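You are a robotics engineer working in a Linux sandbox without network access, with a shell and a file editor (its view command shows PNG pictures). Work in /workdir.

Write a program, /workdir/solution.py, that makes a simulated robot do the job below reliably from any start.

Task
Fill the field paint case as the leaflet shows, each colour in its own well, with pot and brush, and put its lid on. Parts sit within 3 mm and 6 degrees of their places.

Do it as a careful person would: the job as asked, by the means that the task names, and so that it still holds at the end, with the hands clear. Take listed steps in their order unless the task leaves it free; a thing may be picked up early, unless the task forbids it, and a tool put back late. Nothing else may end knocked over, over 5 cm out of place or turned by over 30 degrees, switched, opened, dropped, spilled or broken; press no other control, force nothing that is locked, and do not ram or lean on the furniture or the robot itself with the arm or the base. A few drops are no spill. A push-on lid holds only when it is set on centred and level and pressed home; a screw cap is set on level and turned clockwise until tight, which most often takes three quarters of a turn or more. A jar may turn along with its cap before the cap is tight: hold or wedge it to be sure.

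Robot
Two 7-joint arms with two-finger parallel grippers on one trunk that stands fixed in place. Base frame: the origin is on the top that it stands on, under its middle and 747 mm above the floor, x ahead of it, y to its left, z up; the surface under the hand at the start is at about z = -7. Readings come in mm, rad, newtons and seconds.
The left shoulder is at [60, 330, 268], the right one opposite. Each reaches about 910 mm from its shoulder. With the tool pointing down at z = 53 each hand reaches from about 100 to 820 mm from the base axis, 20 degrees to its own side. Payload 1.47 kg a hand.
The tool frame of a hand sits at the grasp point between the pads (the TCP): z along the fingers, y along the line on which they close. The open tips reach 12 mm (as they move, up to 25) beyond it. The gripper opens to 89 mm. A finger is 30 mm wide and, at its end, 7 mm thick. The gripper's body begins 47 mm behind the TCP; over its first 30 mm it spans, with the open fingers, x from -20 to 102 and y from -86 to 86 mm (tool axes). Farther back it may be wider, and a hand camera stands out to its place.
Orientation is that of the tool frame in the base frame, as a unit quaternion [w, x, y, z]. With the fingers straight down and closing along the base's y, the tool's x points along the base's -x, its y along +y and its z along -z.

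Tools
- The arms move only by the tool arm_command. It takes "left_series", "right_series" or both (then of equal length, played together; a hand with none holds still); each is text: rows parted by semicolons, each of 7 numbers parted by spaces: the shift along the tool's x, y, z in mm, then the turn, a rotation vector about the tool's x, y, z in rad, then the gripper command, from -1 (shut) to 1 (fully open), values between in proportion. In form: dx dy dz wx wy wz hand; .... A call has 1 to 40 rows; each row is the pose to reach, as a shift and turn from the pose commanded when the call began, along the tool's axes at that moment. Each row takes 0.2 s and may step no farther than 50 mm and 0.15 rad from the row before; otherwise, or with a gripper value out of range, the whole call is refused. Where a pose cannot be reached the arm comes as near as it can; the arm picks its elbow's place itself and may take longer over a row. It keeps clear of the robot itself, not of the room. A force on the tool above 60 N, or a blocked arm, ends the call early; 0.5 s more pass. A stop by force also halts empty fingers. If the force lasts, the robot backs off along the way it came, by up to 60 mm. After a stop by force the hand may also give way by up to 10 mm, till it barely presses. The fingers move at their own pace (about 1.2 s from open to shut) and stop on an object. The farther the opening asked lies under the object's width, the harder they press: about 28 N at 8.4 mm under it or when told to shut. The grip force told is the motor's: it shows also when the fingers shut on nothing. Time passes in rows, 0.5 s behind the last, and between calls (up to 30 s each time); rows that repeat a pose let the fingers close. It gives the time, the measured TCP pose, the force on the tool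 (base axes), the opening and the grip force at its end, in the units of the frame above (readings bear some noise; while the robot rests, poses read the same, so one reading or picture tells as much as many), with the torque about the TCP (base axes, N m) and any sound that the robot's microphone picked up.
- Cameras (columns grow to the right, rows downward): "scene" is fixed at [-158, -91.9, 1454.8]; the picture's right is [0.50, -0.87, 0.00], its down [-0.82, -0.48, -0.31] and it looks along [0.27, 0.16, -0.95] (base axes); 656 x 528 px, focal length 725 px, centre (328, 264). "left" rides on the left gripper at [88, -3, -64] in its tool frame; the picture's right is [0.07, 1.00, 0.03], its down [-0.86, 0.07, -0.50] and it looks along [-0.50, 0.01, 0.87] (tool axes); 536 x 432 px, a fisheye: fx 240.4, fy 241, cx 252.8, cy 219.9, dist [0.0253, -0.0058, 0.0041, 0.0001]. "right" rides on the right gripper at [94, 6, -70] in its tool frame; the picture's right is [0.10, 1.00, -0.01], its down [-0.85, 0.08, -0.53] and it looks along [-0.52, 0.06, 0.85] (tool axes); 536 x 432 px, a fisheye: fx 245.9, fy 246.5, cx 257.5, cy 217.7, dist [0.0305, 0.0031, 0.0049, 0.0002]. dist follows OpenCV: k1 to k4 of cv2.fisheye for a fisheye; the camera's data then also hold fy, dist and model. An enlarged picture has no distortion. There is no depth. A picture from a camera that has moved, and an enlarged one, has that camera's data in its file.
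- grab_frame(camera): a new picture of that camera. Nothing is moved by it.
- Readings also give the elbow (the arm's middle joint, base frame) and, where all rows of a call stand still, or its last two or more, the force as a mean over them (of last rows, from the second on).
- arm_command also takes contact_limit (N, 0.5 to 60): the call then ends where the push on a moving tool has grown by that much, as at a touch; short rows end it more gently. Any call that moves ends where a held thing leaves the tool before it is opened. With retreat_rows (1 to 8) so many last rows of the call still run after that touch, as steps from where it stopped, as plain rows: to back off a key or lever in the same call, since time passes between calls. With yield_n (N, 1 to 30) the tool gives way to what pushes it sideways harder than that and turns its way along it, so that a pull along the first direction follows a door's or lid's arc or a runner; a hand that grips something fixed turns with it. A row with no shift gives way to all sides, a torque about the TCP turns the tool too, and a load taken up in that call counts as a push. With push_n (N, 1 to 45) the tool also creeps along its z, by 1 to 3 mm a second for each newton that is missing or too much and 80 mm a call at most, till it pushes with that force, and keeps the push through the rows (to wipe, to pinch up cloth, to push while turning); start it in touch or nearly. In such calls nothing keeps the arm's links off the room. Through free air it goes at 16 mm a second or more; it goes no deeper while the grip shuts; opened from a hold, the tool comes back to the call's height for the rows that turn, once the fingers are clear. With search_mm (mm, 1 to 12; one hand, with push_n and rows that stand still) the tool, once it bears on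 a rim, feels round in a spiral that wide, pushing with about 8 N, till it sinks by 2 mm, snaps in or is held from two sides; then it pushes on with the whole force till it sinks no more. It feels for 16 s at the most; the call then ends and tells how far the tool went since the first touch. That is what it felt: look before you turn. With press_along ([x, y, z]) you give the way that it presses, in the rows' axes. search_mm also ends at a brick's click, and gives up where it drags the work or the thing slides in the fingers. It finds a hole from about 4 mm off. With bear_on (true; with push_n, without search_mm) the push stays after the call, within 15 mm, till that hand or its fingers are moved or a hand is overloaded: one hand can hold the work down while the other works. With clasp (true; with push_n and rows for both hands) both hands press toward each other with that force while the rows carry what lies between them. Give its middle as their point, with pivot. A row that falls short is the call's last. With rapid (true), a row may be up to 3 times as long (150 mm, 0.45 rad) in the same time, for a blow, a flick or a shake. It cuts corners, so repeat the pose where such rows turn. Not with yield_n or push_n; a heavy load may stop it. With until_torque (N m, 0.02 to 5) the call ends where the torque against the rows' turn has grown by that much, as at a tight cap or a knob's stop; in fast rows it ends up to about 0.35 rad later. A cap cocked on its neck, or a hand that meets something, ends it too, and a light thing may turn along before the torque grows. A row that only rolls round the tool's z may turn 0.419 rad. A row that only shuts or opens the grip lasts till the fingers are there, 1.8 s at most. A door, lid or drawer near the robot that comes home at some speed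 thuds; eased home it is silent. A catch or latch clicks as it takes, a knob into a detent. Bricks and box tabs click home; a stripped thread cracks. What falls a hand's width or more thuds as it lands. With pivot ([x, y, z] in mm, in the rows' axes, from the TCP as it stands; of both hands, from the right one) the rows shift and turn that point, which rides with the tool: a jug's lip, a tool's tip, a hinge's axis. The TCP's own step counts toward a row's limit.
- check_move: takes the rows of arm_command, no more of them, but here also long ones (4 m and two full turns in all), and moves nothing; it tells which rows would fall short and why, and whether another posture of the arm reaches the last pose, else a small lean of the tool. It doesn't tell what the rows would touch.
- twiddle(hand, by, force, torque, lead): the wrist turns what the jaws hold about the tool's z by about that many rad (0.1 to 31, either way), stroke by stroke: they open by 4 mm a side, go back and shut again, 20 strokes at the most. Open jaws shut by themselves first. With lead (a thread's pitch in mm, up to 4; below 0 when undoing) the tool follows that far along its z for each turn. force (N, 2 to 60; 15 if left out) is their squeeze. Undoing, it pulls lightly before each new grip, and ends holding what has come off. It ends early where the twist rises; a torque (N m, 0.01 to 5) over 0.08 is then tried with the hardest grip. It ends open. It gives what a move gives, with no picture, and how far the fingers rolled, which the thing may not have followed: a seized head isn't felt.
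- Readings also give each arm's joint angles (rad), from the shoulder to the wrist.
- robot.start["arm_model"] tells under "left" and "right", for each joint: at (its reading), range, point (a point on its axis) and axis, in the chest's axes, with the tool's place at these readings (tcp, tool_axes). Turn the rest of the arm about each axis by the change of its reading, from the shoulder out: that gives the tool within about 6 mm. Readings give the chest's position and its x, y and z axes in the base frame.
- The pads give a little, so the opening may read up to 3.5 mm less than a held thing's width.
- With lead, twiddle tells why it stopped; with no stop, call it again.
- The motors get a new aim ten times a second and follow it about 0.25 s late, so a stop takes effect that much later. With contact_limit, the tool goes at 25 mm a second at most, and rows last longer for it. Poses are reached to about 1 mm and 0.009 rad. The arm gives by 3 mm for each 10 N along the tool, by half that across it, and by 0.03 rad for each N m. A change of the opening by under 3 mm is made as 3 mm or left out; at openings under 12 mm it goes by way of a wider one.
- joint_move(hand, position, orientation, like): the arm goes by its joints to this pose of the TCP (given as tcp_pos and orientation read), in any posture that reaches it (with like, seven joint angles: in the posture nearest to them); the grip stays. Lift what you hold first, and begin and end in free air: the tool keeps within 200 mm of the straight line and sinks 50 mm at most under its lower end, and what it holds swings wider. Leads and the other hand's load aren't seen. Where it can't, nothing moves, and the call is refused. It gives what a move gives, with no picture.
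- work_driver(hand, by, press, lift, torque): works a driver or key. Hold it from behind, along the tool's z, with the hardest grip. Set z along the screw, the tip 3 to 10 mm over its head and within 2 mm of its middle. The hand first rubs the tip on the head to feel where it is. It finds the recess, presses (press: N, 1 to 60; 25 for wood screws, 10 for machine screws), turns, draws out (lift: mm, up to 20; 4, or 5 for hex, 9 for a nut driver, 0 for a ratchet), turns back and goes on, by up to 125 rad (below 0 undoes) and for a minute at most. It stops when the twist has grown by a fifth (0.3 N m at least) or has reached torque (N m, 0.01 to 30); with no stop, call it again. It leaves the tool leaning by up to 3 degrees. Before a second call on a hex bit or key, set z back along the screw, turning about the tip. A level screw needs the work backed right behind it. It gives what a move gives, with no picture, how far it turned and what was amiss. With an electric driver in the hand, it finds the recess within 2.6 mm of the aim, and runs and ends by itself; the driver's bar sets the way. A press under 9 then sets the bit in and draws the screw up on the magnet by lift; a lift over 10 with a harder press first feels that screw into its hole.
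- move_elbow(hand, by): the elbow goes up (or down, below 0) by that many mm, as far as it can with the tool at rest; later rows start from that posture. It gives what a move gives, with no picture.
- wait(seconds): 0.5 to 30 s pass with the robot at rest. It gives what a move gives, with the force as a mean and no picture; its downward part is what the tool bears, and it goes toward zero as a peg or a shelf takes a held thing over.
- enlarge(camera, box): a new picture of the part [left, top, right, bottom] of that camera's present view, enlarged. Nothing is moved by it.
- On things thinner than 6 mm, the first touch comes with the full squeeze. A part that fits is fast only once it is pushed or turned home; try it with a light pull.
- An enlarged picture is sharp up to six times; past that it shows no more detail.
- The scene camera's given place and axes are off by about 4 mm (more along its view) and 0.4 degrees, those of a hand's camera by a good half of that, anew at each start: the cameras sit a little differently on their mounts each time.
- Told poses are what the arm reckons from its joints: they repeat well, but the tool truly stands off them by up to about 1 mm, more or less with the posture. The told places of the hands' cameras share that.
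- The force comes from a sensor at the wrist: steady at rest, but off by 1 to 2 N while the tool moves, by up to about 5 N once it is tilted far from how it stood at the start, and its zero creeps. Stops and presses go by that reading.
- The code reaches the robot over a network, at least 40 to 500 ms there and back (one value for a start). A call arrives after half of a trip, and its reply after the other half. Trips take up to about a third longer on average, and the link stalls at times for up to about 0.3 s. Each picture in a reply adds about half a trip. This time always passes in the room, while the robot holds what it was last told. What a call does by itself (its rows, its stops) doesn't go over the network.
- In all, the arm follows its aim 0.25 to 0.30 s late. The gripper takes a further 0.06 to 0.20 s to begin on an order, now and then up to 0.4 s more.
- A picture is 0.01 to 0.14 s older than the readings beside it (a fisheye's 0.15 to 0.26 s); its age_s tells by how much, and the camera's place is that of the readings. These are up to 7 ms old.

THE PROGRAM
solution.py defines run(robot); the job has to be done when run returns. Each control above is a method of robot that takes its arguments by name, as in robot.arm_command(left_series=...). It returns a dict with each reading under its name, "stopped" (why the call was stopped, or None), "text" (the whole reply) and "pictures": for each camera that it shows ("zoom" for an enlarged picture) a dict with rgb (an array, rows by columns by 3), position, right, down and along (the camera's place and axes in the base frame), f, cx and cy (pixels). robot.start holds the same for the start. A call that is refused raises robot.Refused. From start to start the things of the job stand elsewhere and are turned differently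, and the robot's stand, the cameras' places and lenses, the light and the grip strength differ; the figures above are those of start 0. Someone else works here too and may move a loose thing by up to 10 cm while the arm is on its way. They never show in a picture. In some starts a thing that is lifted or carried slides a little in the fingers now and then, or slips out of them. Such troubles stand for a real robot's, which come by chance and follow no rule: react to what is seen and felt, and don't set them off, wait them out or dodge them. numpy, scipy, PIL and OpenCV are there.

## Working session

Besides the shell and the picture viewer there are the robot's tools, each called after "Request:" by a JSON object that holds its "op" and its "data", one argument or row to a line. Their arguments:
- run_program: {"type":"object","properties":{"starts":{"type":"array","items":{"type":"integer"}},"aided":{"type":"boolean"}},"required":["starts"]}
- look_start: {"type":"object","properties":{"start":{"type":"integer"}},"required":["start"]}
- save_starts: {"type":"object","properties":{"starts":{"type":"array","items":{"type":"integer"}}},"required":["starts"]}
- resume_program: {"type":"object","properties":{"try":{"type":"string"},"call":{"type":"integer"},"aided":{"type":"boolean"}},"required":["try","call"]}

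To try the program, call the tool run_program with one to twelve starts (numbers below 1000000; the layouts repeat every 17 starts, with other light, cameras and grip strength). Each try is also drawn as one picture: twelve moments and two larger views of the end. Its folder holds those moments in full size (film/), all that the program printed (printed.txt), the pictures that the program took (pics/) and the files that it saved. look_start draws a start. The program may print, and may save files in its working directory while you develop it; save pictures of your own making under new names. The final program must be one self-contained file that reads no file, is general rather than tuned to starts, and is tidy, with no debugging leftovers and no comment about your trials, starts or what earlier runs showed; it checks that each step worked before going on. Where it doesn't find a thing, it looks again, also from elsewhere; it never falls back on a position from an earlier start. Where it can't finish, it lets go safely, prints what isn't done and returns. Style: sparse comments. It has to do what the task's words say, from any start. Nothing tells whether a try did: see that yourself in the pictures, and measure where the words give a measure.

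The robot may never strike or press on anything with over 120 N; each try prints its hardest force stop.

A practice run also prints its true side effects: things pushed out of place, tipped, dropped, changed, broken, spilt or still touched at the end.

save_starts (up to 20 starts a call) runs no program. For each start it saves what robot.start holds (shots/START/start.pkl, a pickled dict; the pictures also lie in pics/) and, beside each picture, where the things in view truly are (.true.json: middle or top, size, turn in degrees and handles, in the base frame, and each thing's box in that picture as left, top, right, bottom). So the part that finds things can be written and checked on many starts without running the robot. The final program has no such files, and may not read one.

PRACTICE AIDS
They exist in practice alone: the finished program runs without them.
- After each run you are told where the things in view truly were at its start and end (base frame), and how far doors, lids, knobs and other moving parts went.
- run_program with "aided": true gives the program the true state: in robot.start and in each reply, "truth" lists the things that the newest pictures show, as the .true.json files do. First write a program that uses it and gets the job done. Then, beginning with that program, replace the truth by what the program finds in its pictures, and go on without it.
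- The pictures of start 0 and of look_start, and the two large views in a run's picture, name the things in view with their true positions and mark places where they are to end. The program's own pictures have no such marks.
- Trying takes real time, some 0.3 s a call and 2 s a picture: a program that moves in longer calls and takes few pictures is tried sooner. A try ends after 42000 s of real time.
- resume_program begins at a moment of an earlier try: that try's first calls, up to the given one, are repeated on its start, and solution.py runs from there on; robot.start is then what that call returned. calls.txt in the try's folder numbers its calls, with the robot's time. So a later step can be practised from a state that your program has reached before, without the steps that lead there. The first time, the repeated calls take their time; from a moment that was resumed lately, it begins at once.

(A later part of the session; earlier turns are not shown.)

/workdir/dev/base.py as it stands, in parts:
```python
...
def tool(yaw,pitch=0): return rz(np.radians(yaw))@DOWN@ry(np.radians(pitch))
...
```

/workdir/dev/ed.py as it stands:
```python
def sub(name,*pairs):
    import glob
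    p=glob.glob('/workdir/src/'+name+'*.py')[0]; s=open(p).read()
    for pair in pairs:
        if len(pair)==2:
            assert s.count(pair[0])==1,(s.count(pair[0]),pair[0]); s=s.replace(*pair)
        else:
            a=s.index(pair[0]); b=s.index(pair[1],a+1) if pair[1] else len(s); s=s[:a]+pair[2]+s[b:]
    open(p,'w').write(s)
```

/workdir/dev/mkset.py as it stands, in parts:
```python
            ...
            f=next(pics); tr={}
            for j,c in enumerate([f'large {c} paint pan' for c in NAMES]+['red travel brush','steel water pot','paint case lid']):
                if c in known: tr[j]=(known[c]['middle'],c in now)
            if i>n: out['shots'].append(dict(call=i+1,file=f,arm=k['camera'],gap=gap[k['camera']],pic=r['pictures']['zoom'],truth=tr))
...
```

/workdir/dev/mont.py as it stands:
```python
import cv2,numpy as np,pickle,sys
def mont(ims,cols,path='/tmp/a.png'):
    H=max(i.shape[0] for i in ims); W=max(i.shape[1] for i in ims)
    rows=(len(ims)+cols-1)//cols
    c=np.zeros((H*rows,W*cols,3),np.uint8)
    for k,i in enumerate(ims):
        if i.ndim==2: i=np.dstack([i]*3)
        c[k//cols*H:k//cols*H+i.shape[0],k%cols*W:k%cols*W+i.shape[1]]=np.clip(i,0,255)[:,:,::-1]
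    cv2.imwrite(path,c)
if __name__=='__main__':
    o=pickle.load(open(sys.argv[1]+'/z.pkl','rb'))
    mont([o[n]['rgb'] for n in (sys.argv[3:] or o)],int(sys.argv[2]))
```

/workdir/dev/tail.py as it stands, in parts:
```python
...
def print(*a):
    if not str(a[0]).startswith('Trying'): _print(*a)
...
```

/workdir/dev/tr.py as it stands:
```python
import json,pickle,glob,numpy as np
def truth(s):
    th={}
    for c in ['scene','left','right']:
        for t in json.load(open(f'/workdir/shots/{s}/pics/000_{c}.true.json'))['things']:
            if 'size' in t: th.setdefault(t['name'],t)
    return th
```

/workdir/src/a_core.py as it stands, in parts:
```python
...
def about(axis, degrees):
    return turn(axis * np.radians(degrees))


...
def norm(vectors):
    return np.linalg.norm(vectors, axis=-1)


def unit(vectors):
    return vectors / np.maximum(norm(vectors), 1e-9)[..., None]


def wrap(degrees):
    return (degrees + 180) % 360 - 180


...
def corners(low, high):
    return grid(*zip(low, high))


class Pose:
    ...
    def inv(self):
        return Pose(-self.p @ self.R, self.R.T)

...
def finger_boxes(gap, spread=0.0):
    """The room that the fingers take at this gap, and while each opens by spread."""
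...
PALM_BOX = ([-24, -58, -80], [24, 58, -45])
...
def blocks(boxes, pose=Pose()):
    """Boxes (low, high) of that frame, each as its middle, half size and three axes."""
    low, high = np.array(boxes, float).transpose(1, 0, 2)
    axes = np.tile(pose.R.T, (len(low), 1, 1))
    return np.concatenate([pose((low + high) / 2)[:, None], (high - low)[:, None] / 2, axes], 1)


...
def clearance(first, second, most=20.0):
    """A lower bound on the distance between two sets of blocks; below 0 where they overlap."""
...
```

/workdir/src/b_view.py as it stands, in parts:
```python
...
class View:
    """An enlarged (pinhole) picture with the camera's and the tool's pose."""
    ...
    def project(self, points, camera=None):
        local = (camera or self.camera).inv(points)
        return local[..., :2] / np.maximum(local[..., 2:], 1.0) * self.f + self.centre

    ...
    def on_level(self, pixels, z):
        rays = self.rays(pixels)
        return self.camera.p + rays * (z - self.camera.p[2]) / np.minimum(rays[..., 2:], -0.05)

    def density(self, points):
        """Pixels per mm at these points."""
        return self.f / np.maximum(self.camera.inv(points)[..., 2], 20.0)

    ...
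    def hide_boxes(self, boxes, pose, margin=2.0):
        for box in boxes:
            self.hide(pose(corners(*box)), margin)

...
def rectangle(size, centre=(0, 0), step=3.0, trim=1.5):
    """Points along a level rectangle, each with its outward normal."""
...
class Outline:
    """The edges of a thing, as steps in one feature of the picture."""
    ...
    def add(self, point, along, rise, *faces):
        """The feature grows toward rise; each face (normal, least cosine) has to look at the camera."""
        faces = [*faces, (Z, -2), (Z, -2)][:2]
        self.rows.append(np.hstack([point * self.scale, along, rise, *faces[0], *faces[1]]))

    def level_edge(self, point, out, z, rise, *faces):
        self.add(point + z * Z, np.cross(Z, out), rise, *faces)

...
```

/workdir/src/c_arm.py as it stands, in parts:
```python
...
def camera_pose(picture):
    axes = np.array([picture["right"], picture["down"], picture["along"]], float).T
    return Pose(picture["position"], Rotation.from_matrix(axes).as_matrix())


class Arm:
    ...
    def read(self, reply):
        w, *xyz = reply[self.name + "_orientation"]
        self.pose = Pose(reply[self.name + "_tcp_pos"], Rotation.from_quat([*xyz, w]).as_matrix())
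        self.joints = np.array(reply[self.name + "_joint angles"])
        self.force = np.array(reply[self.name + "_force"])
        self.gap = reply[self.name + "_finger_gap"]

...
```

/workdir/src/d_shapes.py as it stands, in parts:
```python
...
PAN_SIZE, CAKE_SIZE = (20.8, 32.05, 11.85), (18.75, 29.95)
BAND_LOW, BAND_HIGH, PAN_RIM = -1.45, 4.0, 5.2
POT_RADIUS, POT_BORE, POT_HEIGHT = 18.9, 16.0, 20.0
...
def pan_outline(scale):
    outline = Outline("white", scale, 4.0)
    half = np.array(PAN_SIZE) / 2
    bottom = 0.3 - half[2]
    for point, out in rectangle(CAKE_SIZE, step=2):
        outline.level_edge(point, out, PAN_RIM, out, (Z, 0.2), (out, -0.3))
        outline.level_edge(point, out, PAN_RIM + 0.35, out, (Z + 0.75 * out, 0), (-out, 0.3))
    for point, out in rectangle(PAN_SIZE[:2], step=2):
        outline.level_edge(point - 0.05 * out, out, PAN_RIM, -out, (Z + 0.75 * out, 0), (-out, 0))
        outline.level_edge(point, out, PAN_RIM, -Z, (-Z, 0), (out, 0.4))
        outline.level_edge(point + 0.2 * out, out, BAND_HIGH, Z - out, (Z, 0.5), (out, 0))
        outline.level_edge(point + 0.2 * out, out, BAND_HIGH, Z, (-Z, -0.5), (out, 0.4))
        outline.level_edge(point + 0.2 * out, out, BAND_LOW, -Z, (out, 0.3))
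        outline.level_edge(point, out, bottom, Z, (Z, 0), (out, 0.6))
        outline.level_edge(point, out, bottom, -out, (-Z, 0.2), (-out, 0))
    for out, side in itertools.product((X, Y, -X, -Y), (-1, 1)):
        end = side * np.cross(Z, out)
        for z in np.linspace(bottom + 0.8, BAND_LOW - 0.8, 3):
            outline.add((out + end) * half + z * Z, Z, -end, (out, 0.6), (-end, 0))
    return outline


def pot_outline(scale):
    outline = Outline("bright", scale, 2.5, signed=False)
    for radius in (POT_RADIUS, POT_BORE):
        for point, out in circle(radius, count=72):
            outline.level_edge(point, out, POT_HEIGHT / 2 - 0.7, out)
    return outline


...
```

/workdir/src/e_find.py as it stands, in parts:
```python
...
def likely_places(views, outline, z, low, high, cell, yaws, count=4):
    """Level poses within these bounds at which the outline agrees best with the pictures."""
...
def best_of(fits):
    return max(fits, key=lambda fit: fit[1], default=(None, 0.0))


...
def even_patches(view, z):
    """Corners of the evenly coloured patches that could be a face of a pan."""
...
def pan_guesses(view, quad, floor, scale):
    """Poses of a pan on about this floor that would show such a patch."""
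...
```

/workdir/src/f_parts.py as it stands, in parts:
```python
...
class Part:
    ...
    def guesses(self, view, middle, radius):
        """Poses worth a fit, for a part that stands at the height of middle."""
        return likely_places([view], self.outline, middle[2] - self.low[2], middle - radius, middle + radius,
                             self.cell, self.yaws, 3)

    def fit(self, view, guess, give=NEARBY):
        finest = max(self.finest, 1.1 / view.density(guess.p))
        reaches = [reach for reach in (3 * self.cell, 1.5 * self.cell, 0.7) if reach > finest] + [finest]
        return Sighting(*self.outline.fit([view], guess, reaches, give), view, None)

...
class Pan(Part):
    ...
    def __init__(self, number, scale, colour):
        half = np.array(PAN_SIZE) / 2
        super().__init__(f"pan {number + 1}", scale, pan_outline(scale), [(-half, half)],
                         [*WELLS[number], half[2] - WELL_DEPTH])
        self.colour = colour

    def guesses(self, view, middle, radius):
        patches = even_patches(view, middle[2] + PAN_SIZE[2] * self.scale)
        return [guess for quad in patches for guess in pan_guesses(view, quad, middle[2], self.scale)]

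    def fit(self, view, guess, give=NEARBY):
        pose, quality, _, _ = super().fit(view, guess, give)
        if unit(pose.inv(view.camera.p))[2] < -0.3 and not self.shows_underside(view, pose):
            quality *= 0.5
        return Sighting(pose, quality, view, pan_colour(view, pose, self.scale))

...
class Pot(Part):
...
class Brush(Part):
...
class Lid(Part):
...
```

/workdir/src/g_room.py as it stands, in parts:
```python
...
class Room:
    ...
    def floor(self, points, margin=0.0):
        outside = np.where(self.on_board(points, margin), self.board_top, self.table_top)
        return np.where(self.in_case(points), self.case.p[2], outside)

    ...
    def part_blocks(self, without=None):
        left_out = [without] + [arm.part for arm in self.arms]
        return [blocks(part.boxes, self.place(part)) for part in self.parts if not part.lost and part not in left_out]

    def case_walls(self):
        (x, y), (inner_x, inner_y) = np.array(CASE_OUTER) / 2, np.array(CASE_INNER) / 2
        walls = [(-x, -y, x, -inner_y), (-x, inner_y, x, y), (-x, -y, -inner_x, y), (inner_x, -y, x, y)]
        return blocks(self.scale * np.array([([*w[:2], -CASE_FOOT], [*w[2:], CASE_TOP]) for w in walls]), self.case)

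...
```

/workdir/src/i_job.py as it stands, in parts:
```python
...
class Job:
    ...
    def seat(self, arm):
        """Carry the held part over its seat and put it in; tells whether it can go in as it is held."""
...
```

```bash
cd /workdir && sed -i "s/tr\[j\]=(known\[c\]\['middle'\],c in now)/tr[j]=(np.array(known[c]['centre']),known[c].get('yaw'),known[c].get('tilt'),c in now)/; s/'paint case lid'\]/'paint case lid','field paint case']/" dev/mkset.py && timeout 570 python3 dev/mkset.py runs/028_start{3,5,8,12} && cat > dev/setlib.py <<'E'
exec(open('/workdir/dev/lib.py').read())
note=lambda *a:0
class Set:
    def __init__(s,name):
        s.name=name; d=s.d=pickle.load(open(f'/workdir/dev/set_{name}.pkl','rb'))
        class R: start=d['start']; Refused=KeyError
        s.job=Job(R); room=s.room=s.job.room
        room.case,room.board,room.leaflet=(Pose(*d[k]) for k in ('case','board','leaflet')); s.case0=room.case
        room.scale=d['scale']; room.board_top,room.table_top=d['tops']; room.clutter=d['clutter']; room.case_in_doubt=False
        s.job.pans=[Pan(k,room.scale,c) for k,c in enumerate(d['colours'])]
        room.parts=s.job.pans+[Brush(room.scale,True),Pot(room.scale),Lid(room.scale)]
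        s.shots={x['call']:x for x in d['shots']}
    def seated(s,shot,j):
        t=shot['truth'].get(j); p=s.room.parts[j]
        return t is not None and norm(s.room.case(p.seat.p)-t[0])<3 and t[2]<6
    def fallen(s,shot):
        return [j for j,t in shot['truth'].items() if j<14 and not s.seated(shot,j) and t[0][2]<s.room.case.p[2]+22 and (t[2]>45 or (abs(s.room.case.inv(t[0])[:2])<[135,90]).all())]
    def view(s,call):
        x=s.shots[call]; m,told=(Pose(*p) for p in s.d['mounts'][x['arm']])
        p=dict(x['pic'],rgb=cv2.imread(x['file'])[:,:,::-1].copy()); tool=camera_pose(p)@told.inv
        v=View(p,tool@m,tool); v.raw=p['rgb']; v.hide_boxes(finger_boxes(x['gap'])+[PALM_BOX],tool); v.call=call; return v
    def arrange(s,call):
        x=s.shots[call]
        for j,p in enumerate(s.room.parts):
            p.seated=j<14 and s.seated(x,j); p.lost=not p.seated; p.pose=s.room.case@p.seat
E
cat > /tmp/t.py <<'E'
exec(open('/workdir/dev/setlib.py').read())
for n in (3,5,8,12):
    S=Set(f'028_start{n}'); cur={}
    out=[]
    for c,x in S.shots.items():
        for j in S.fallen(x):
            t=x['truth'][j]
            if not t[3]: continue
            if j in cur and norm(cur[j][2][0]-t[0])<2.5 and abs(cur[j][2][2]-t[2])<8: cur[j][1]=c; cur[j][3]+=1
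            else: cur[j]=[c,c,t,1,j]; out.append(cur[j])
    for a,b,t,k,j in out:
        if k>3: print(n,'p%d'%(j+1),a,b,S.room.case.inv(t[0]).round(),round(wrap(t[1]-S.room.case.yaw)),t[2])
E
python3 /tmp/t.py
```

```text
end
runs/028_start3 1293
end
runs/028_start5 877
end
runs/028_start8 1525
end
runs/028_start12 851
{'name': 'steel water pot', 'centre': [308.0, -133.0, 15.0], 'size': [37.0, 37.0, 19.0], 'yaw': 115.0, 'tilt': 0, 'foot_top_z': [5.0, 25.0]}
3 p1 183 381 [-33.  39.   5.] 122 180
3 p2 351 370 [-81.  41.   5.] 16 0
3 p1 420 444 [-20.  38.   5.] 170 180
3 p1 453 526 [-18.  41.   5.] 168 180
3 p4 498 515 [-88.  11.   5.] 31 0
3 p1 539 566 [-21.  47.   5.] 170 180
3 p1 572 610 [-24.  49.   5.] 173 180
3 p1 616 630 [-24.  52.   5.] 177 180
3 p1 639 1774 [-26.  55.   5.] 180 180
3 p3 680 5432 [-47.  43.   1.] 0 0
3 p5 736 5432 [ 7. 44.  1.] 1 0
3 p6 770 5432 [33. 44.  1.] -179 0
3 p7 800 5402 [-101.   -8.    1.] 1 0
3 p9 893 1803 [93. 23.  3.] 96 172
3 p11 1574 1591 [ -5. -41.   6.] 1 20
3 p10 1644 5432 [-20.  -7.   1.] 1 0
3 p12 1673 1689 [50.  9.  5.] -22 0
3 p12 1712 5432 [34. -6.  1.] 1 0
3 p13 1753 1774 [-57.  46.  15.] 2 90
3 p1 1784 5045 [-26.  58.   5.] -179 180
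3 p11 1792 5432 [ 8. -6.  1.] 1 0
3 p13 1792 5432 [-32. -49.   1.] 1 90
3 p9 1822 2055 [92. 28.  3.] 90 172
3 p14 1822 2055 [65.  1.  9.] 117 0
3 p9 2065 2092 [94. 26.  3.] 90 171
3 p9 2098 2156 [97. 26.  4.] 90 170
3 p9 2179 3380 [101.  21.   5.] 91 167
3 p9 3386 3415 [101.  18.   4.] 91 168
3 p9 3421 4706 [102.  16.   5.] 91 167
3 p9 4712 5270 [102.  13.   4.] 91 168
3 p2 5034 5432 [-74.  44.   1.] 1 0
3 p1 5054 5432 [-26.  61.   5.] -179 180
3 p8 5081 5432 [-73.  -6.   1.] 1 0
3 p9 5276 5321 [99. 12.  4.] 91 169
3 p9 5332 5345 [95. 13.  4.] 91 171
3 p9 5356 5402 [86. 15.  1.] 93 180
3 p7 5410 5432 [-99.  -6.   1.] 1 0
3 p9 5410 5432 [81. 14.  1.] 93 180
5 p4 284 1249 [-27.  50.  10.] 165 90
5 p6 1050 1249 [36. 45.  2.] -180 0
5 p1 1084 1314 [-100.   44.    2.] 0 0
5 p3 1084 3125 [-47.  45.   2.] -180 0
5 p5 1084 1314 [ 7. 45.  2.] -180 0
5 p8 1156 3125 [-73.  -6.   2.] 0 0
5 p2 1188 1314 [-74.  44.   2.] 0 0
5 p9 1188 1314 [-47.  -6.   2.] 0 0
5 p4 1258 3125 [-30.  52.  10.] 165 90
5 p6 1258 3125 [33. 45.  2.] -180 0
5 p7 1258 3125 [-101.   -6.    2.] -180 0
5 p10 1258 3125 [-21.  -6.   2.] -1 0
5 p11 1285 3125 [ 6. -5.  2.] 0 0
5 p1 1323 3125 [-103.   46.    2.] 0 0
5 p2 1323 3125 [-76.  47.   2.] 0 0
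5 p5 1323 3125 [ 5. 46.  2.] -180 0
5 p9 1323 3125 [-49.  -4.   2.] 0 0
5 p12 1352 3125 [39. -4.  5.] 71 170
5 p13 1555 3125 [-36. -47.   2.] 0 26
5 p14 1619 3125 [82. 21.  6.] 53 0
8 p2 218 231 [-65. -47.   6.] -16 0
8 p4 344 431 [-19.  45.   4.] -1 8
8 p5 481 500 [ 35. -41.   6.] -36 0
8 p6 547 5919 [-75.  66.  10.] -99 90
8 p7 1542 1555 [-27.   5.   6.] 36 0
8 p9 1697 1711 [-38.  -8.   5.] -78 12
8 p10 1789 2009 [  9. -13.   9.] -91 90
8 p10 2018 2029 [ 12. -10.   8.] -91 90
8 p10 2038 3626 [11. -8.  6.] 0 90
8 p12 2184 3723 [-235.  -39.   -3.] -12 180
8 p14 3667 5919 [ 10. 111.  10.] 156 90
8 p7 3711 3794 [-100.   -6.    2.] 0 0
8 p8 3711 3794 [-73.  -6.   2.] 0 0
8 p9 3711 3794 [-47.  -6.   2.] -180 0
12 p1 179 198 [179.  79.  12.] -12 90
12 p1 318 1278 [-95.  43.   2.] 0 0
12 p3 352 1278 [-43.  43.   2.] 180 0
12 p2 430 1278 [-69.  44.   2.] 0 0
12 p4 430 1278 [-18.  44.   2.] 0 0
12 p5 430 1278 [ 9. 44.  2.] 180 0
12 p6 462 1278 [35. 45.  2.] 0 0
12 p7 497 1278 [-95.  -5.   2.] -179 0
12 p8 531 1278 [-70.  -4.   2.] 180 0
12 p9 566 1278 [-43.  -4.   2.] 180 0
12 p10 601 1278 [-17.  -4.   2.] 180 0
12 p12 796 1278 [-94.  67.  22.] 90 90
12 p1 1297 3460 [-92.  26.   2.] 4 0
12 p2 1297 3460 [-66.  28.   2.] 5 0
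12 p3 1297 3460 [-39.  30.   2.] -175 0
12 p4 1297 3460 [-14.  32.   2.] 5 0
12 p5 1297 3460 [12. 34.  2.] -175 0
12 p6 1297 3460 [38. 37.  2.] 5 0
12 p7 1297 3460 [-87. -22.   2.] -175 0
12 p8 1297 3460 [-62. -21.   2.] -175 0
12 p9 1297 3460 [-36. -18.   2.] -175 0
12 p10 1297 3460 [ -9. -17.   2.] -175 0
12 p11 1297 1387 [-29. -62.   6.] 171 180
12 p12 1297 3460 [-92.  35.  14.] 79 180
12 p13 1297 1321 [-51.   1.  13.] 95 171
12 p11 1393 2736 [-26. -61.   6.] 171 180
12 p13 1444 3358 [-192.   -9.   -3.] 32 180
12 p14 1499 3460 [89. 15.  6.] -165 0
12 p11 2742 3460 [-23. -60.   6.] 171 180
```

```bash
cd /workdir && python3 - <<'E'
s=open('dev/setlib.py').read()
s=s.replace("""    def seated(s,shot,j):
""","""    def seated(s,shot,j):
        if 15 in shot['truth']:
            c,yaw,_,_=shot['truth'][15]; s.room.case=Pose([*c[:2],s.case0.p[2]],about(Z,s.case0.yaw+wrap(2*(yaw-s.case0.yaw))/2))
""").replace("<3 and t[2]<6","<3.5 and (t[2]<6 or j==12)")
s+='''
STATES=[(3,0,183,381),(3,0,639,1774),(3,8,893,1803),(3,8,2179,3380),(3,0,1784,5045),(5,3,284,1249),(5,3,1258,3125),(5,11,1352,3125),(8,5,547,5919),(8,9,1789,2009),(8,9,2038,3626),(8,11,2184,3723),(12,11,796,1278),(12,10,640,1278),(12,10,1393,2736),(12,11,1297,3460)]
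SETS={}
def getset(n):
    if n not in SETS: SETS[n]=Set(f'028_start{n}')
    return SETS[n]
def shots_of(state,wide,count):
    n,j,a,b=state; S=getset(n); out=[]
    for c,x in S.shots.items():
        if a<=c<=b and x['gap']>80:
            p=x['pic']; cam=camera_pose(p); l=cam.inv(x['truth'][j][0]); px=l[:2]/l[2]*p['f']; dens=p['f']/l[2]
            if l[2]>0 and (abs(px)<np.array([p['cx'],p['cy']])-22*dens).all() and norm(l)<450 and wide==(p['cx']/p['f']>0.3):
                if all(norm(cam.p-o[1])>40 for o in out): out.append((c,cam.p))
    return [c for c,_ in out[:count]]
'''
open('dev/setlib.py','w').write(s)
E
cat > /tmp/t.py <<'E'
exec(open('/workdir/dev/setlib.py').read())
ims=[]
for st in STATES:
    S=getset(st[0]); W=shots_of(st,True,9); C=shots_of(st,False,9); print(st,len(W),len(C))
    for c in W[:1]+C[:2]:
        v=S.view(c); t=S.shots[c]['truth'][st[1]][0]; u=v.project(t); r=34*v.density(t)
        M=np.array([[90/r,0,90-u[0]*90/r],[0,90/r,90-u[1]*90/r]]); im=cv2.warpAffine(v.raw,M,(180,180)); cv2.putText(im,f'{st[0]} p{st[1]+1} #{c}',(2,12),0,0.4,(255,0,0),1); ims.append(im)
mont(ims,8)
E
python3 /tmp/t.py
```

```text
(3, 0, 183, 381) 6 2
(3, 0, 639, 1774) 8 8
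(3, 8, 893, 1803) 4 2
(3, 8, 2179, 3380) 6 0
(3, 0, 1784, 5045) 9 7
(5, 3, 284, 1249) 6 2
(5, 3, 1258, 3125) 9 3
(5, 11, 1352, 3125) 9 5
(8, 5, 547, 5919) 9 7
(8, 9, 1789, 2009) 2 2
(8, 9, 2038, 3626) 9 5
(8, 11, 2184, 3723) 9 2
(12, 11, 796, 1278) 7 4
(12, 10, 640, 1278) 7 1
(12, 10, 1393, 2736) 9 5
(12, 11, 1297, 3460) 9 3
```

View /tmp/a.png

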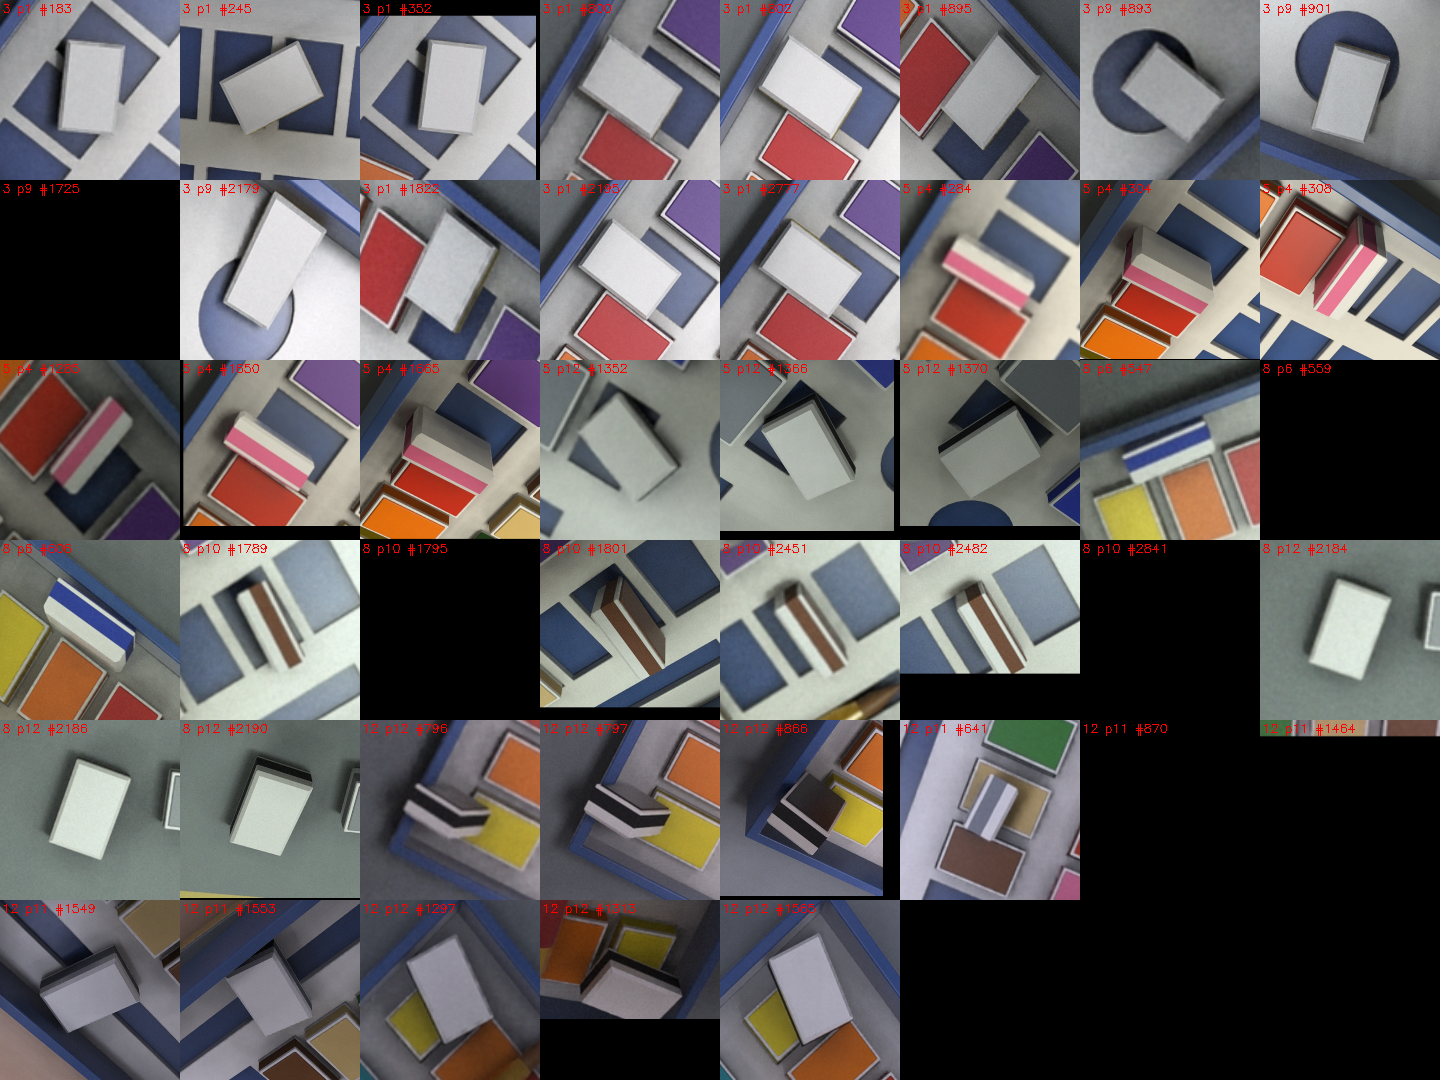

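```bash
cd /workdir && python3 - <<'E'
s=open('dev/setlib.py').read()
a=s.index("            p=x['pic']; cam"); b=s.index("                if all(norm(cam.p-o[1])")
s=s[:a]+"""            p=x['pic']; cam=camera_pose(p)
            if sees(x,x['truth'][j][0]) and wide==(size(x)[0]/p['f']>0.6):
"""+s[b:]+'''
from PIL import Image
def size(x):
    if 'size' not in x: x['size']=np.array(Image.open(x['file']).size); x['cam']=camera_pose(x['pic'])
    return x['size']
def sees(x,point):
    p=x['pic']; sz=size(x); l=x['cam'].inv(point); px=l[:2]/l[2]*p['f']+[p['cx'],p['cy']]; dens=p['f']/l[2]
    return dens if l[2]>0 and norm(l)<450 and (px>20*dens).all() and (px<sz-20*dens).all() and l[1]/l[2]<0.3 else 0
'''
s=s.replace("(12,10,640,1278),","")
open('dev/setlib.py','w').write(s)
E
cat > /tmp/t.py <<'E'
exec(open('/workdir/dev/setlib.py').read())
ims=[]
for n,j,c in ((3,0,245),(3,0,802),(3,8,901),(5,11,1370),(8,11,2190),(12,10,1549)):
        S=getset(n); v=S.view(c); t=S.shots[c]['truth'][j][0]; u=v.project(t); r=24*v.density(t); h=210
        M=np.array([[h/r,0,h-u[0]*h/r],[0,h/r,h-u[1]*h/r]]); im=cv2.warpAffine(v.raw,M,(2*h,2*h),flags=cv2.INTER_CUBIC).astype(float); m=im[h-5:h+5,h-5:h+5].mean(); ims.append(np.clip((im/m-0.35)*330,0,255))
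mont(ims,3)
E
python3 /tmp/t.py
```

```text
(no output)
```

View /tmp/a.png

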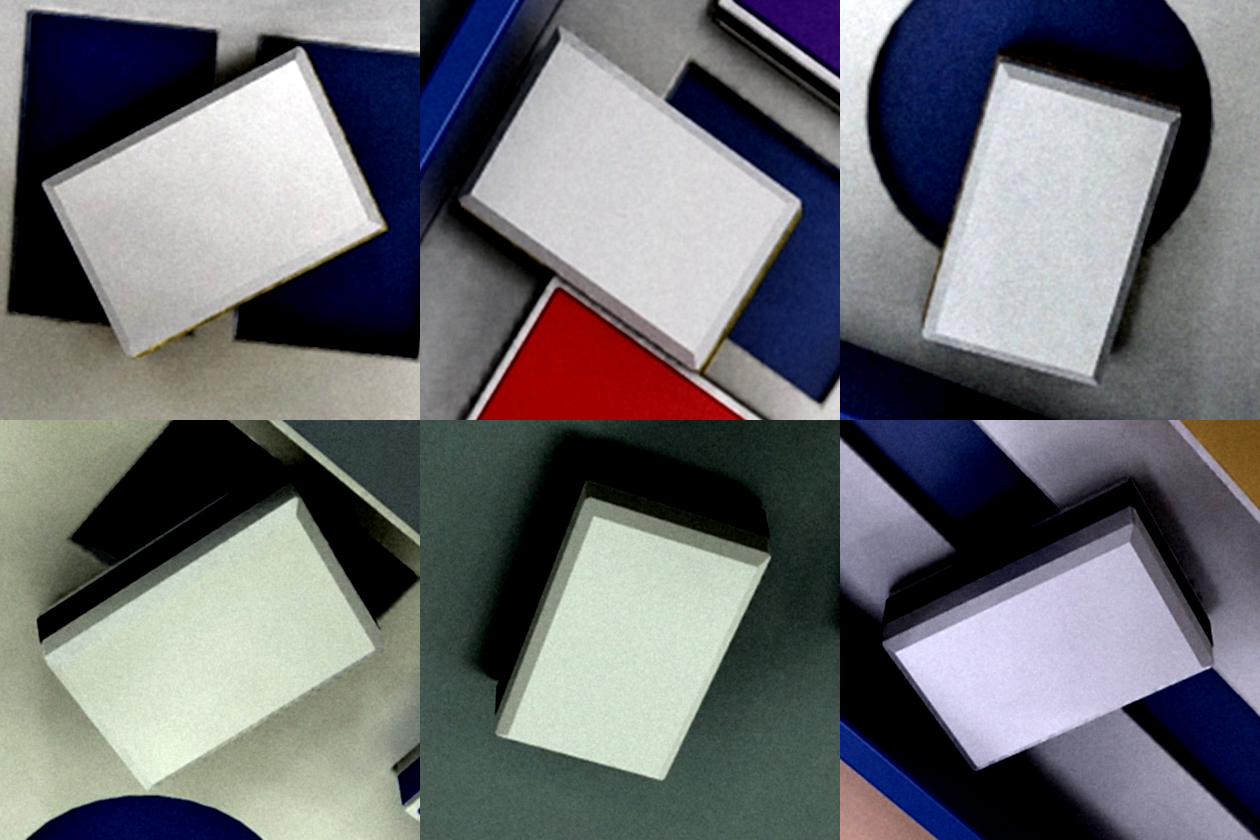

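```bash
cd /workdir && cp -r src /workdir/dev/src_027 && python3 - <<'E'
exec(open('/workdir/dev/ed.py').read())
sub('d',("BAND_LOW, BAND_HIGH, PAN_RIM = -1.45, 4.0, 5.2","CHAMFER_TOP, BAND_LOW, BAND_HIGH, PAN_RIM = -3.9, -1.45, 4.0, 5.2"),
("""        outline.level_edge(point, out, PAN_RIM + 0.35, out, (Z + 0.75 * out, 0), (-out, 0.3))
""","""        outline.level_edge(point, out, PAN_RIM + 0.35, out, (Z + 0.75 * out, 0), (-out, 0.3))
        outline.level_edge(point, out, -half[2], -out, (-Z, 0.6), (out, 0.15))
        outline.level_edge(point, out, -half[2], -out, (-Z, 0.2), (0.5 * Z - out, 0))
"""),
("""        outline.level_edge(point + 0.2 * out, out, BAND_LOW, -Z, (out, 0.3))
""","""        outline.level_edge(point + 0.2 * out, out, BAND_LOW, -Z, (Z, -0.5), (out, 0.3))
        outline.level_edge(point + 0.2 * out, out, BAND_LOW, -Z - out, (-Z, 0.5), (out, 0))
"""),
("outline.level_edge(point, out, bottom, -out, (-Z, 0.2), (-out, 0))","outline.level_edge(point, out, CHAMFER_TOP, -out, (out - 0.5 * Z, 0), (-out, 0))"),
("def pot_outline(scale):","""def underside_outline(scale):
    outline = Outline("white", scale, 4.0)
    for point, out in rectangle(np.add(CAKE_SIZE, 1.0), step=2):
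        outline.level_edge(point, out, PAN_SIZE[2] / 2, -out)
    return outline


def pot_outline(scale):"""))
sub('f',("""        patches = even_patches(view, middle[2] + PAN_SIZE[2] * self.scale)
        return [guess for quad in patches for guess in pan_guesses(view, quad, middle[2], self.scale)]
""","""        for quad in even_patches(view, middle[2] + PAN_SIZE[2] * self.scale):
            yield from pan_guesses(view, quad, middle[2], self.scale)
        for place in likely_places([view], self.underside, middle[2] + self.high[2], middle - radius, middle + radius,
                                   1.5, range(0, 180, 6), int(radius / 12)):
            yield place @ Pose(R=about(Y, 180))
"""),
("        self.colour = colour\n","        self.colour, self.underside = colour, underside_outline(scale)\n"))
E
cat > dev/twoview.py <<'E'
exec(open('/workdir/dev/setlib.py').read())
import time
FALSE=[]
for st in STATES[int(sys.argv[1])::2]:
    n,j,a,b=st; S=getset(n); room=S.room; part=room.parts[j]; line=[]
    for c in shots_of(st,True,4):
        S.arrange(c); x=S.shots[c]; v=S.view(c); true=[x['truth'][k][0] for k in range(12) if k in x['truth']]
        target=v.on_level(size(x)/2,room.board_top)
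        rough=sorted((part.fit(v,g) for g in part.guesses(v,target,175)),key=lambda s:-s.quality)
        known=[p for k,p in enumerate(true) if k!=j]; got=None; rank=0
        for s in rough:
            apart=[norm(v.project(p)-v.project(s.pose.p))/v.density(p) for p in known]
            if s.quality<0.38 or min(apart)<8 or not (abs(room.case.inv(s.pose.p)[:2])<[260,90]).all(): continue
            known.append(s.pose.p); rank+=1
            real=norm(v.project(true[j])-v.project(s.pose.p))/v.density(true[j])<5
            ray=unit(s.pose.p-v.camera.p)
            B=[(sees(y,s.pose.p),k) for k,y in S.shots.items() if a<=k<=b and y['gap']>80 and sees(y,s.pose.p) and 0.7<unit(s.pose.p-y['cam'].p)@ray<0.93]
            q=q2=-1; pose=s.pose
            if B:
                w=S.view(max(B)[1]); fin=max(0.4,1.1/min(w.density(s.pose.p),v.density(s.pose.p)))
                pose,q=best_of(part.outline.fit([v,w],s.pose+t*ray,(3,1.5,fin)) for t in range(-20,21,5))
                q2=part.outline.fit([w],pose,(fin,),(.01,)*6)[1]
            if real: got='#%d r%d q%.2f/%.2f/%.2f t%d/%d e%.0f'%(c,rank,s.quality,q,q2,s.pose.tilt,pose.tilt,norm(pose.p-true[j]))
            else: FALSE.append((round(q,2),round(q2,2),round(s.quality,2),n,c,round(pose.tilt),room.case.inv(pose.p).round()))
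        line.append(got or '#%d MISS(%d)'%(c,rank))
    print(n,'p%d'%(j+1),' | '.join(line),flush=True)
print(len(FALSE)); [print(*f) for f in sorted(FALSE,key=lambda f:-f[0])[:6]]
E
(timeout 550 python3 dev/twoview.py 0 >/tmp/o0 2>&1 & timeout 550 python3 dev/twoview.py 1 >/tmp/o1 2>&1; wait); cat /tmp/o0 /tmp/o1
```

```text
3 p1 #183 r1 q0.63/0.66/0.57 t173/178 e1 | #189 r1 q0.59/0.67/0.56 t176/176 e1 | #194 r1 q0.59/0.66/0.71 t169/175 e1 | #244 r1 q0.65/0.78/0.62 t175/178 e1
3 p9 #893 r2 q0.60/0.66/0.50 t167/166 e2 | #900 r1 q0.71/0.59/0.45 t169/174 e2 | #907 r1 q0.67/0.70/0.68 t171/170 e2 | #938 r1 q0.77/0.56/0.34 t167/174 e8
3 p1 #1822 r1 q0.68/0.68/0.64 t168/177 e2 | #1826 r1 q0.62/0.58/0.33 t174/173 e14 | #1928 r2 q0.49/0.33/0.00 t141/149 e33 | #1956 r1 q0.66/0.54/0.57 t172/177 e1
5 p4 #1285 r7 q0.49/0.74/0.72 t87/89 e2 | #1352 r1 q0.79/0.78/0.68 t91/91 e1 | #1357 r1 q0.62/0.70/0.62 t92/92 e3 | #1380 r3 q0.59/0.74/0.73 t84/92 e1
8 p6 #547 r1 q0.54/0.67/0.57 t94/102 e7 | #552 r2 q0.49/0.65/0.62 t83/90 e3 | #557 r1 q0.71/0.80/0.78 t99/90 e2 | #605 r1 q0.71/0.79/0.67 t83/89 e1
8 p10 #2451 r1 q0.69/0.82/0.73 t87/91 e1 | #2455 r1 q0.69/0.84/0.75 t86/91 e2 | #2498 r1 q0.64/0.79/0.74 t91/90 e1 | #2505 r1 q0.58/0.75/0.74 t89/91 e2
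12 p12 #796 MISS(8) | #804 r4 q0.51/0.38/0.37 t95/91 e15 | #809 MISS(7) | #1187 r1 q0.62/0.80/0.72 t99/89 e1
12 p12 #1297 r5 q0.51/0.78/0.80 t174/178 e1 | #1305 r2 q0.40/0.57/0.54 t170/176 e4 | #1309 MISS(3) | #1460 MISS(0)
173
0.83 0.58 0.71 5 1285 87 [-85.  -8.  -0.]
0.74 0.64 0.71 12 1297 78 [-29.  37.  -7.]
0.71 0.46 0.75 5 1380 88 [-58.  -9.  -3.]
0.7 0.71 0.71 5 1285 105 [-29.  -8.  -1.]
0.67 0.49 0.71 5 1285 86 [-59.  42.  -0.]
0.64 0.47 0.71 8 605 85 [-85.  41.  -4.]
3 p1 #800 r1 q0.59/0.58/0.58 t162/179 e1 | #893 r2 q0.55/0.63/0.44 t166/176 e6 | #900 r1 q0.64/0.48/0.40 t154/179 e1 | #938 r2 q0.50/0.65/0.64 t169/178 e1
3 p9 #2179 r1 q0.53/0.41/0.26 t178/175 e1 | #2193 r2 q0.65/0.52/0.32 t163/167 e1 | #2218 r1 q0.66/0.59/0.61 t166/174 e1 | #2252 r1 q0.71/0.61/0.49 t172/166 e3
5 p4 #284 r2 q0.44/0.77/0.68 t96/89 e1 | #290 r1 q0.54/0.71/0.59 t85/89 e2 | #297 r1 q0.65/0.82/0.73 t95/91 e0 | #515 r1 q0.49/0.74/0.65 t86/98 e1
5 p12 #1352 r1 q0.64/0.64/0.68 t170/170 e0 | #1357 r1 q0.71/0.83/0.78 t176/169 e2 | #1361 r1 q0.63/0.75/0.56 t167/169 e1 | #1375 r2 q0.63/0.66/0.69 t176/169 e0
8 p10 #1789 r2 q0.49/0.76/0.73 t79/88 e2 | #1794 r3 q0.65/0.55/0.34 t89/89 e4
8 p12 #2184 r1 q0.71/0.79/0.69 t179/176 e1 | #2535 r1 q0.59/0.70/0.71 t178/177 e2 | #2658 r1 q0.71/0.74/0.61 t177/176 e1
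12 p11 #1460 r1 q0.58/0.67/0.66 t176/178 e1 | #1506 r2 q0.54/0.64/0.56 t171/173 e2 | #1525 r1 q0.67/0.75/0.70 t173/177 e1 | #1530 r1 q0.71/0.60/0.48 t173/178 e1
110
0.7 0.56 0.51 12 1506 87 [-31. -10.  -2.]
0.69 0.55 0.71 3 2193 89 [-85. -11.  -4.]
0.62 0.49 0.58 12 1525 78 [-30. -10.  -1.]
0.61 0.41 0.58 5 1352 90 [-5. -9. -2.]
0.55 0.38 0.58 5 1357 99 [-4. -8. -8.]
0.54 0.48 0.42 3 2218 84 [  1. -49. -12.]
```

```bash
cd /workdir && python3 - <<'E'
s=open('dev/twoview.py').read()
s=s.replace("            if real: got='#%d r%d q%.2f/%.2f/%.2f t%d/%d e%.0f'%(c,rank,s.quality,q,q2,s.pose.tilt,pose.tilt,norm(pose.p-true[j]))\n            else:",
"""            pts=pose(corners(part.low,part.high)); sunk=(pts[:,2]-room.floor(pts)).min(); ov=clearance(blocks(part.boxes,pose),np.concatenate(room.part_blocks(part)+[room.case_walls()]),5)
            if real: got='q%.2f s%.0f o%.0f'%(q,sunk,ov)
            elif sunk>-6 and ov>-4:""").replace("round(pose.tilt),room","round(pose.tilt),round(sunk),round(ov),room")
open('dev/twoview.py','w').write(s)
E
(timeout 550 python3 dev/twoview.py 0 >/tmp/o0 2>&1 & timeout 550 python3 dev/twoview.py 1 >/tmp/o1 2>&1; wait); cat /tmp/o0 /tmp/o1
```

```text
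3 p1 q0.66 s-0 o5 | q0.67 s-2 o5 | q0.66 s-2 o5 | q0.78 s-0 o5
3 p9 q0.66 s-5 o5 | q0.59 s-3 o5 | q0.70 s-4 o5 | q0.56 s3 o5
3 p1 q0.68 s0 o-0 | q0.58 s-17 o-1 | q0.33 s-40 o5 | q0.54 s-2 o-0
5 p4 q0.74 s-2 o-0 | q0.78 s-0 o0 | q0.70 s-3 o-0 | q0.74 s-2 o0
8 p6 q0.67 s-2 o-2 | q0.65 s-5 o1 | q0.80 s1 o1 | q0.79 s-1 o1
8 p10 q0.82 s-4 o5 | q0.84 s-4 o5 | q0.79 s-4 o5 | q0.75 s-2 o5
12 p12 #796 MISS(8) | q0.38 s1 o-14 | #809 MISS(7) | q0.80 s4 o0
12 p12 q0.78 s7 o-1 | q0.57 s4 o-4 | #1309 MISS(3) | #1460 MISS(0)
19
0.58 0.54 0.55 3 1822 114 -3 -3 [-42. -85.   0.]
0.49 0.36 0.52 3 900 82 -6 -2 [-115.   45.    6.]
0.47 0.38 0.41 5 1285 161 -5 -3 [-99.  17.   6.]
0.42 0.32 0.43 12 1297 161 -5 -2 [-77. -35.   5.]
0.41 0.29 0.45 3 1826 7 4 0 [-39.  -9.  11.]
0.41 0.0 0.48 5 1380 163 -1 -3 [-70.  16.   8.]
3 p1 q0.58 s-0 o1 | q0.63 s-8 o-0 | q0.48 s-2 o1 | q0.65 s-1 o0
3 p9 q0.41 s-3 o0 | q0.52 s-4 o-0 | q0.59 s-3 o0 | q0.61 s-7 o-1
5 p4 q0.77 s-1 o0 | q0.71 s-1 o-0 | q0.82 s-1 o1 | q0.74 s-2 o2
5 p12 q0.64 s-4 o3 | q0.83 s-3 o3 | q0.75 s-4 o3 | q0.66 s-5 o3
8 p10 q0.76 s-4 o5 | q0.55 s-4 o5
8 p12 q0.79 s-1 o5 | q0.70 s1 o5 | q0.74 s-2 o5
12 p11 q0.67 s-0 o2 | q0.64 s-3 o0 | q0.75 s-2 o1 | q0.60 s-1 o1
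15
0.49 0.36 0.52 3 900 82 -6 -2 [-115.   45.    6.]
0.47 0.47 0.4 3 800 6 -2 5 [-20.  -7.   7.]
0.46 0.5 0.42 3 2179 17 12 4 [-68.  41.  21.]
0.43 0.28 0.43 8 2658 165 -3 -3 [-105.   15.    7.]
0.42 0.38 0.45 3 2179 1 -3 -1 [-38.  -7.   3.]
0.4 0.32 0.4 12 1525 97 11 5 [-69. -38.  22.]
```

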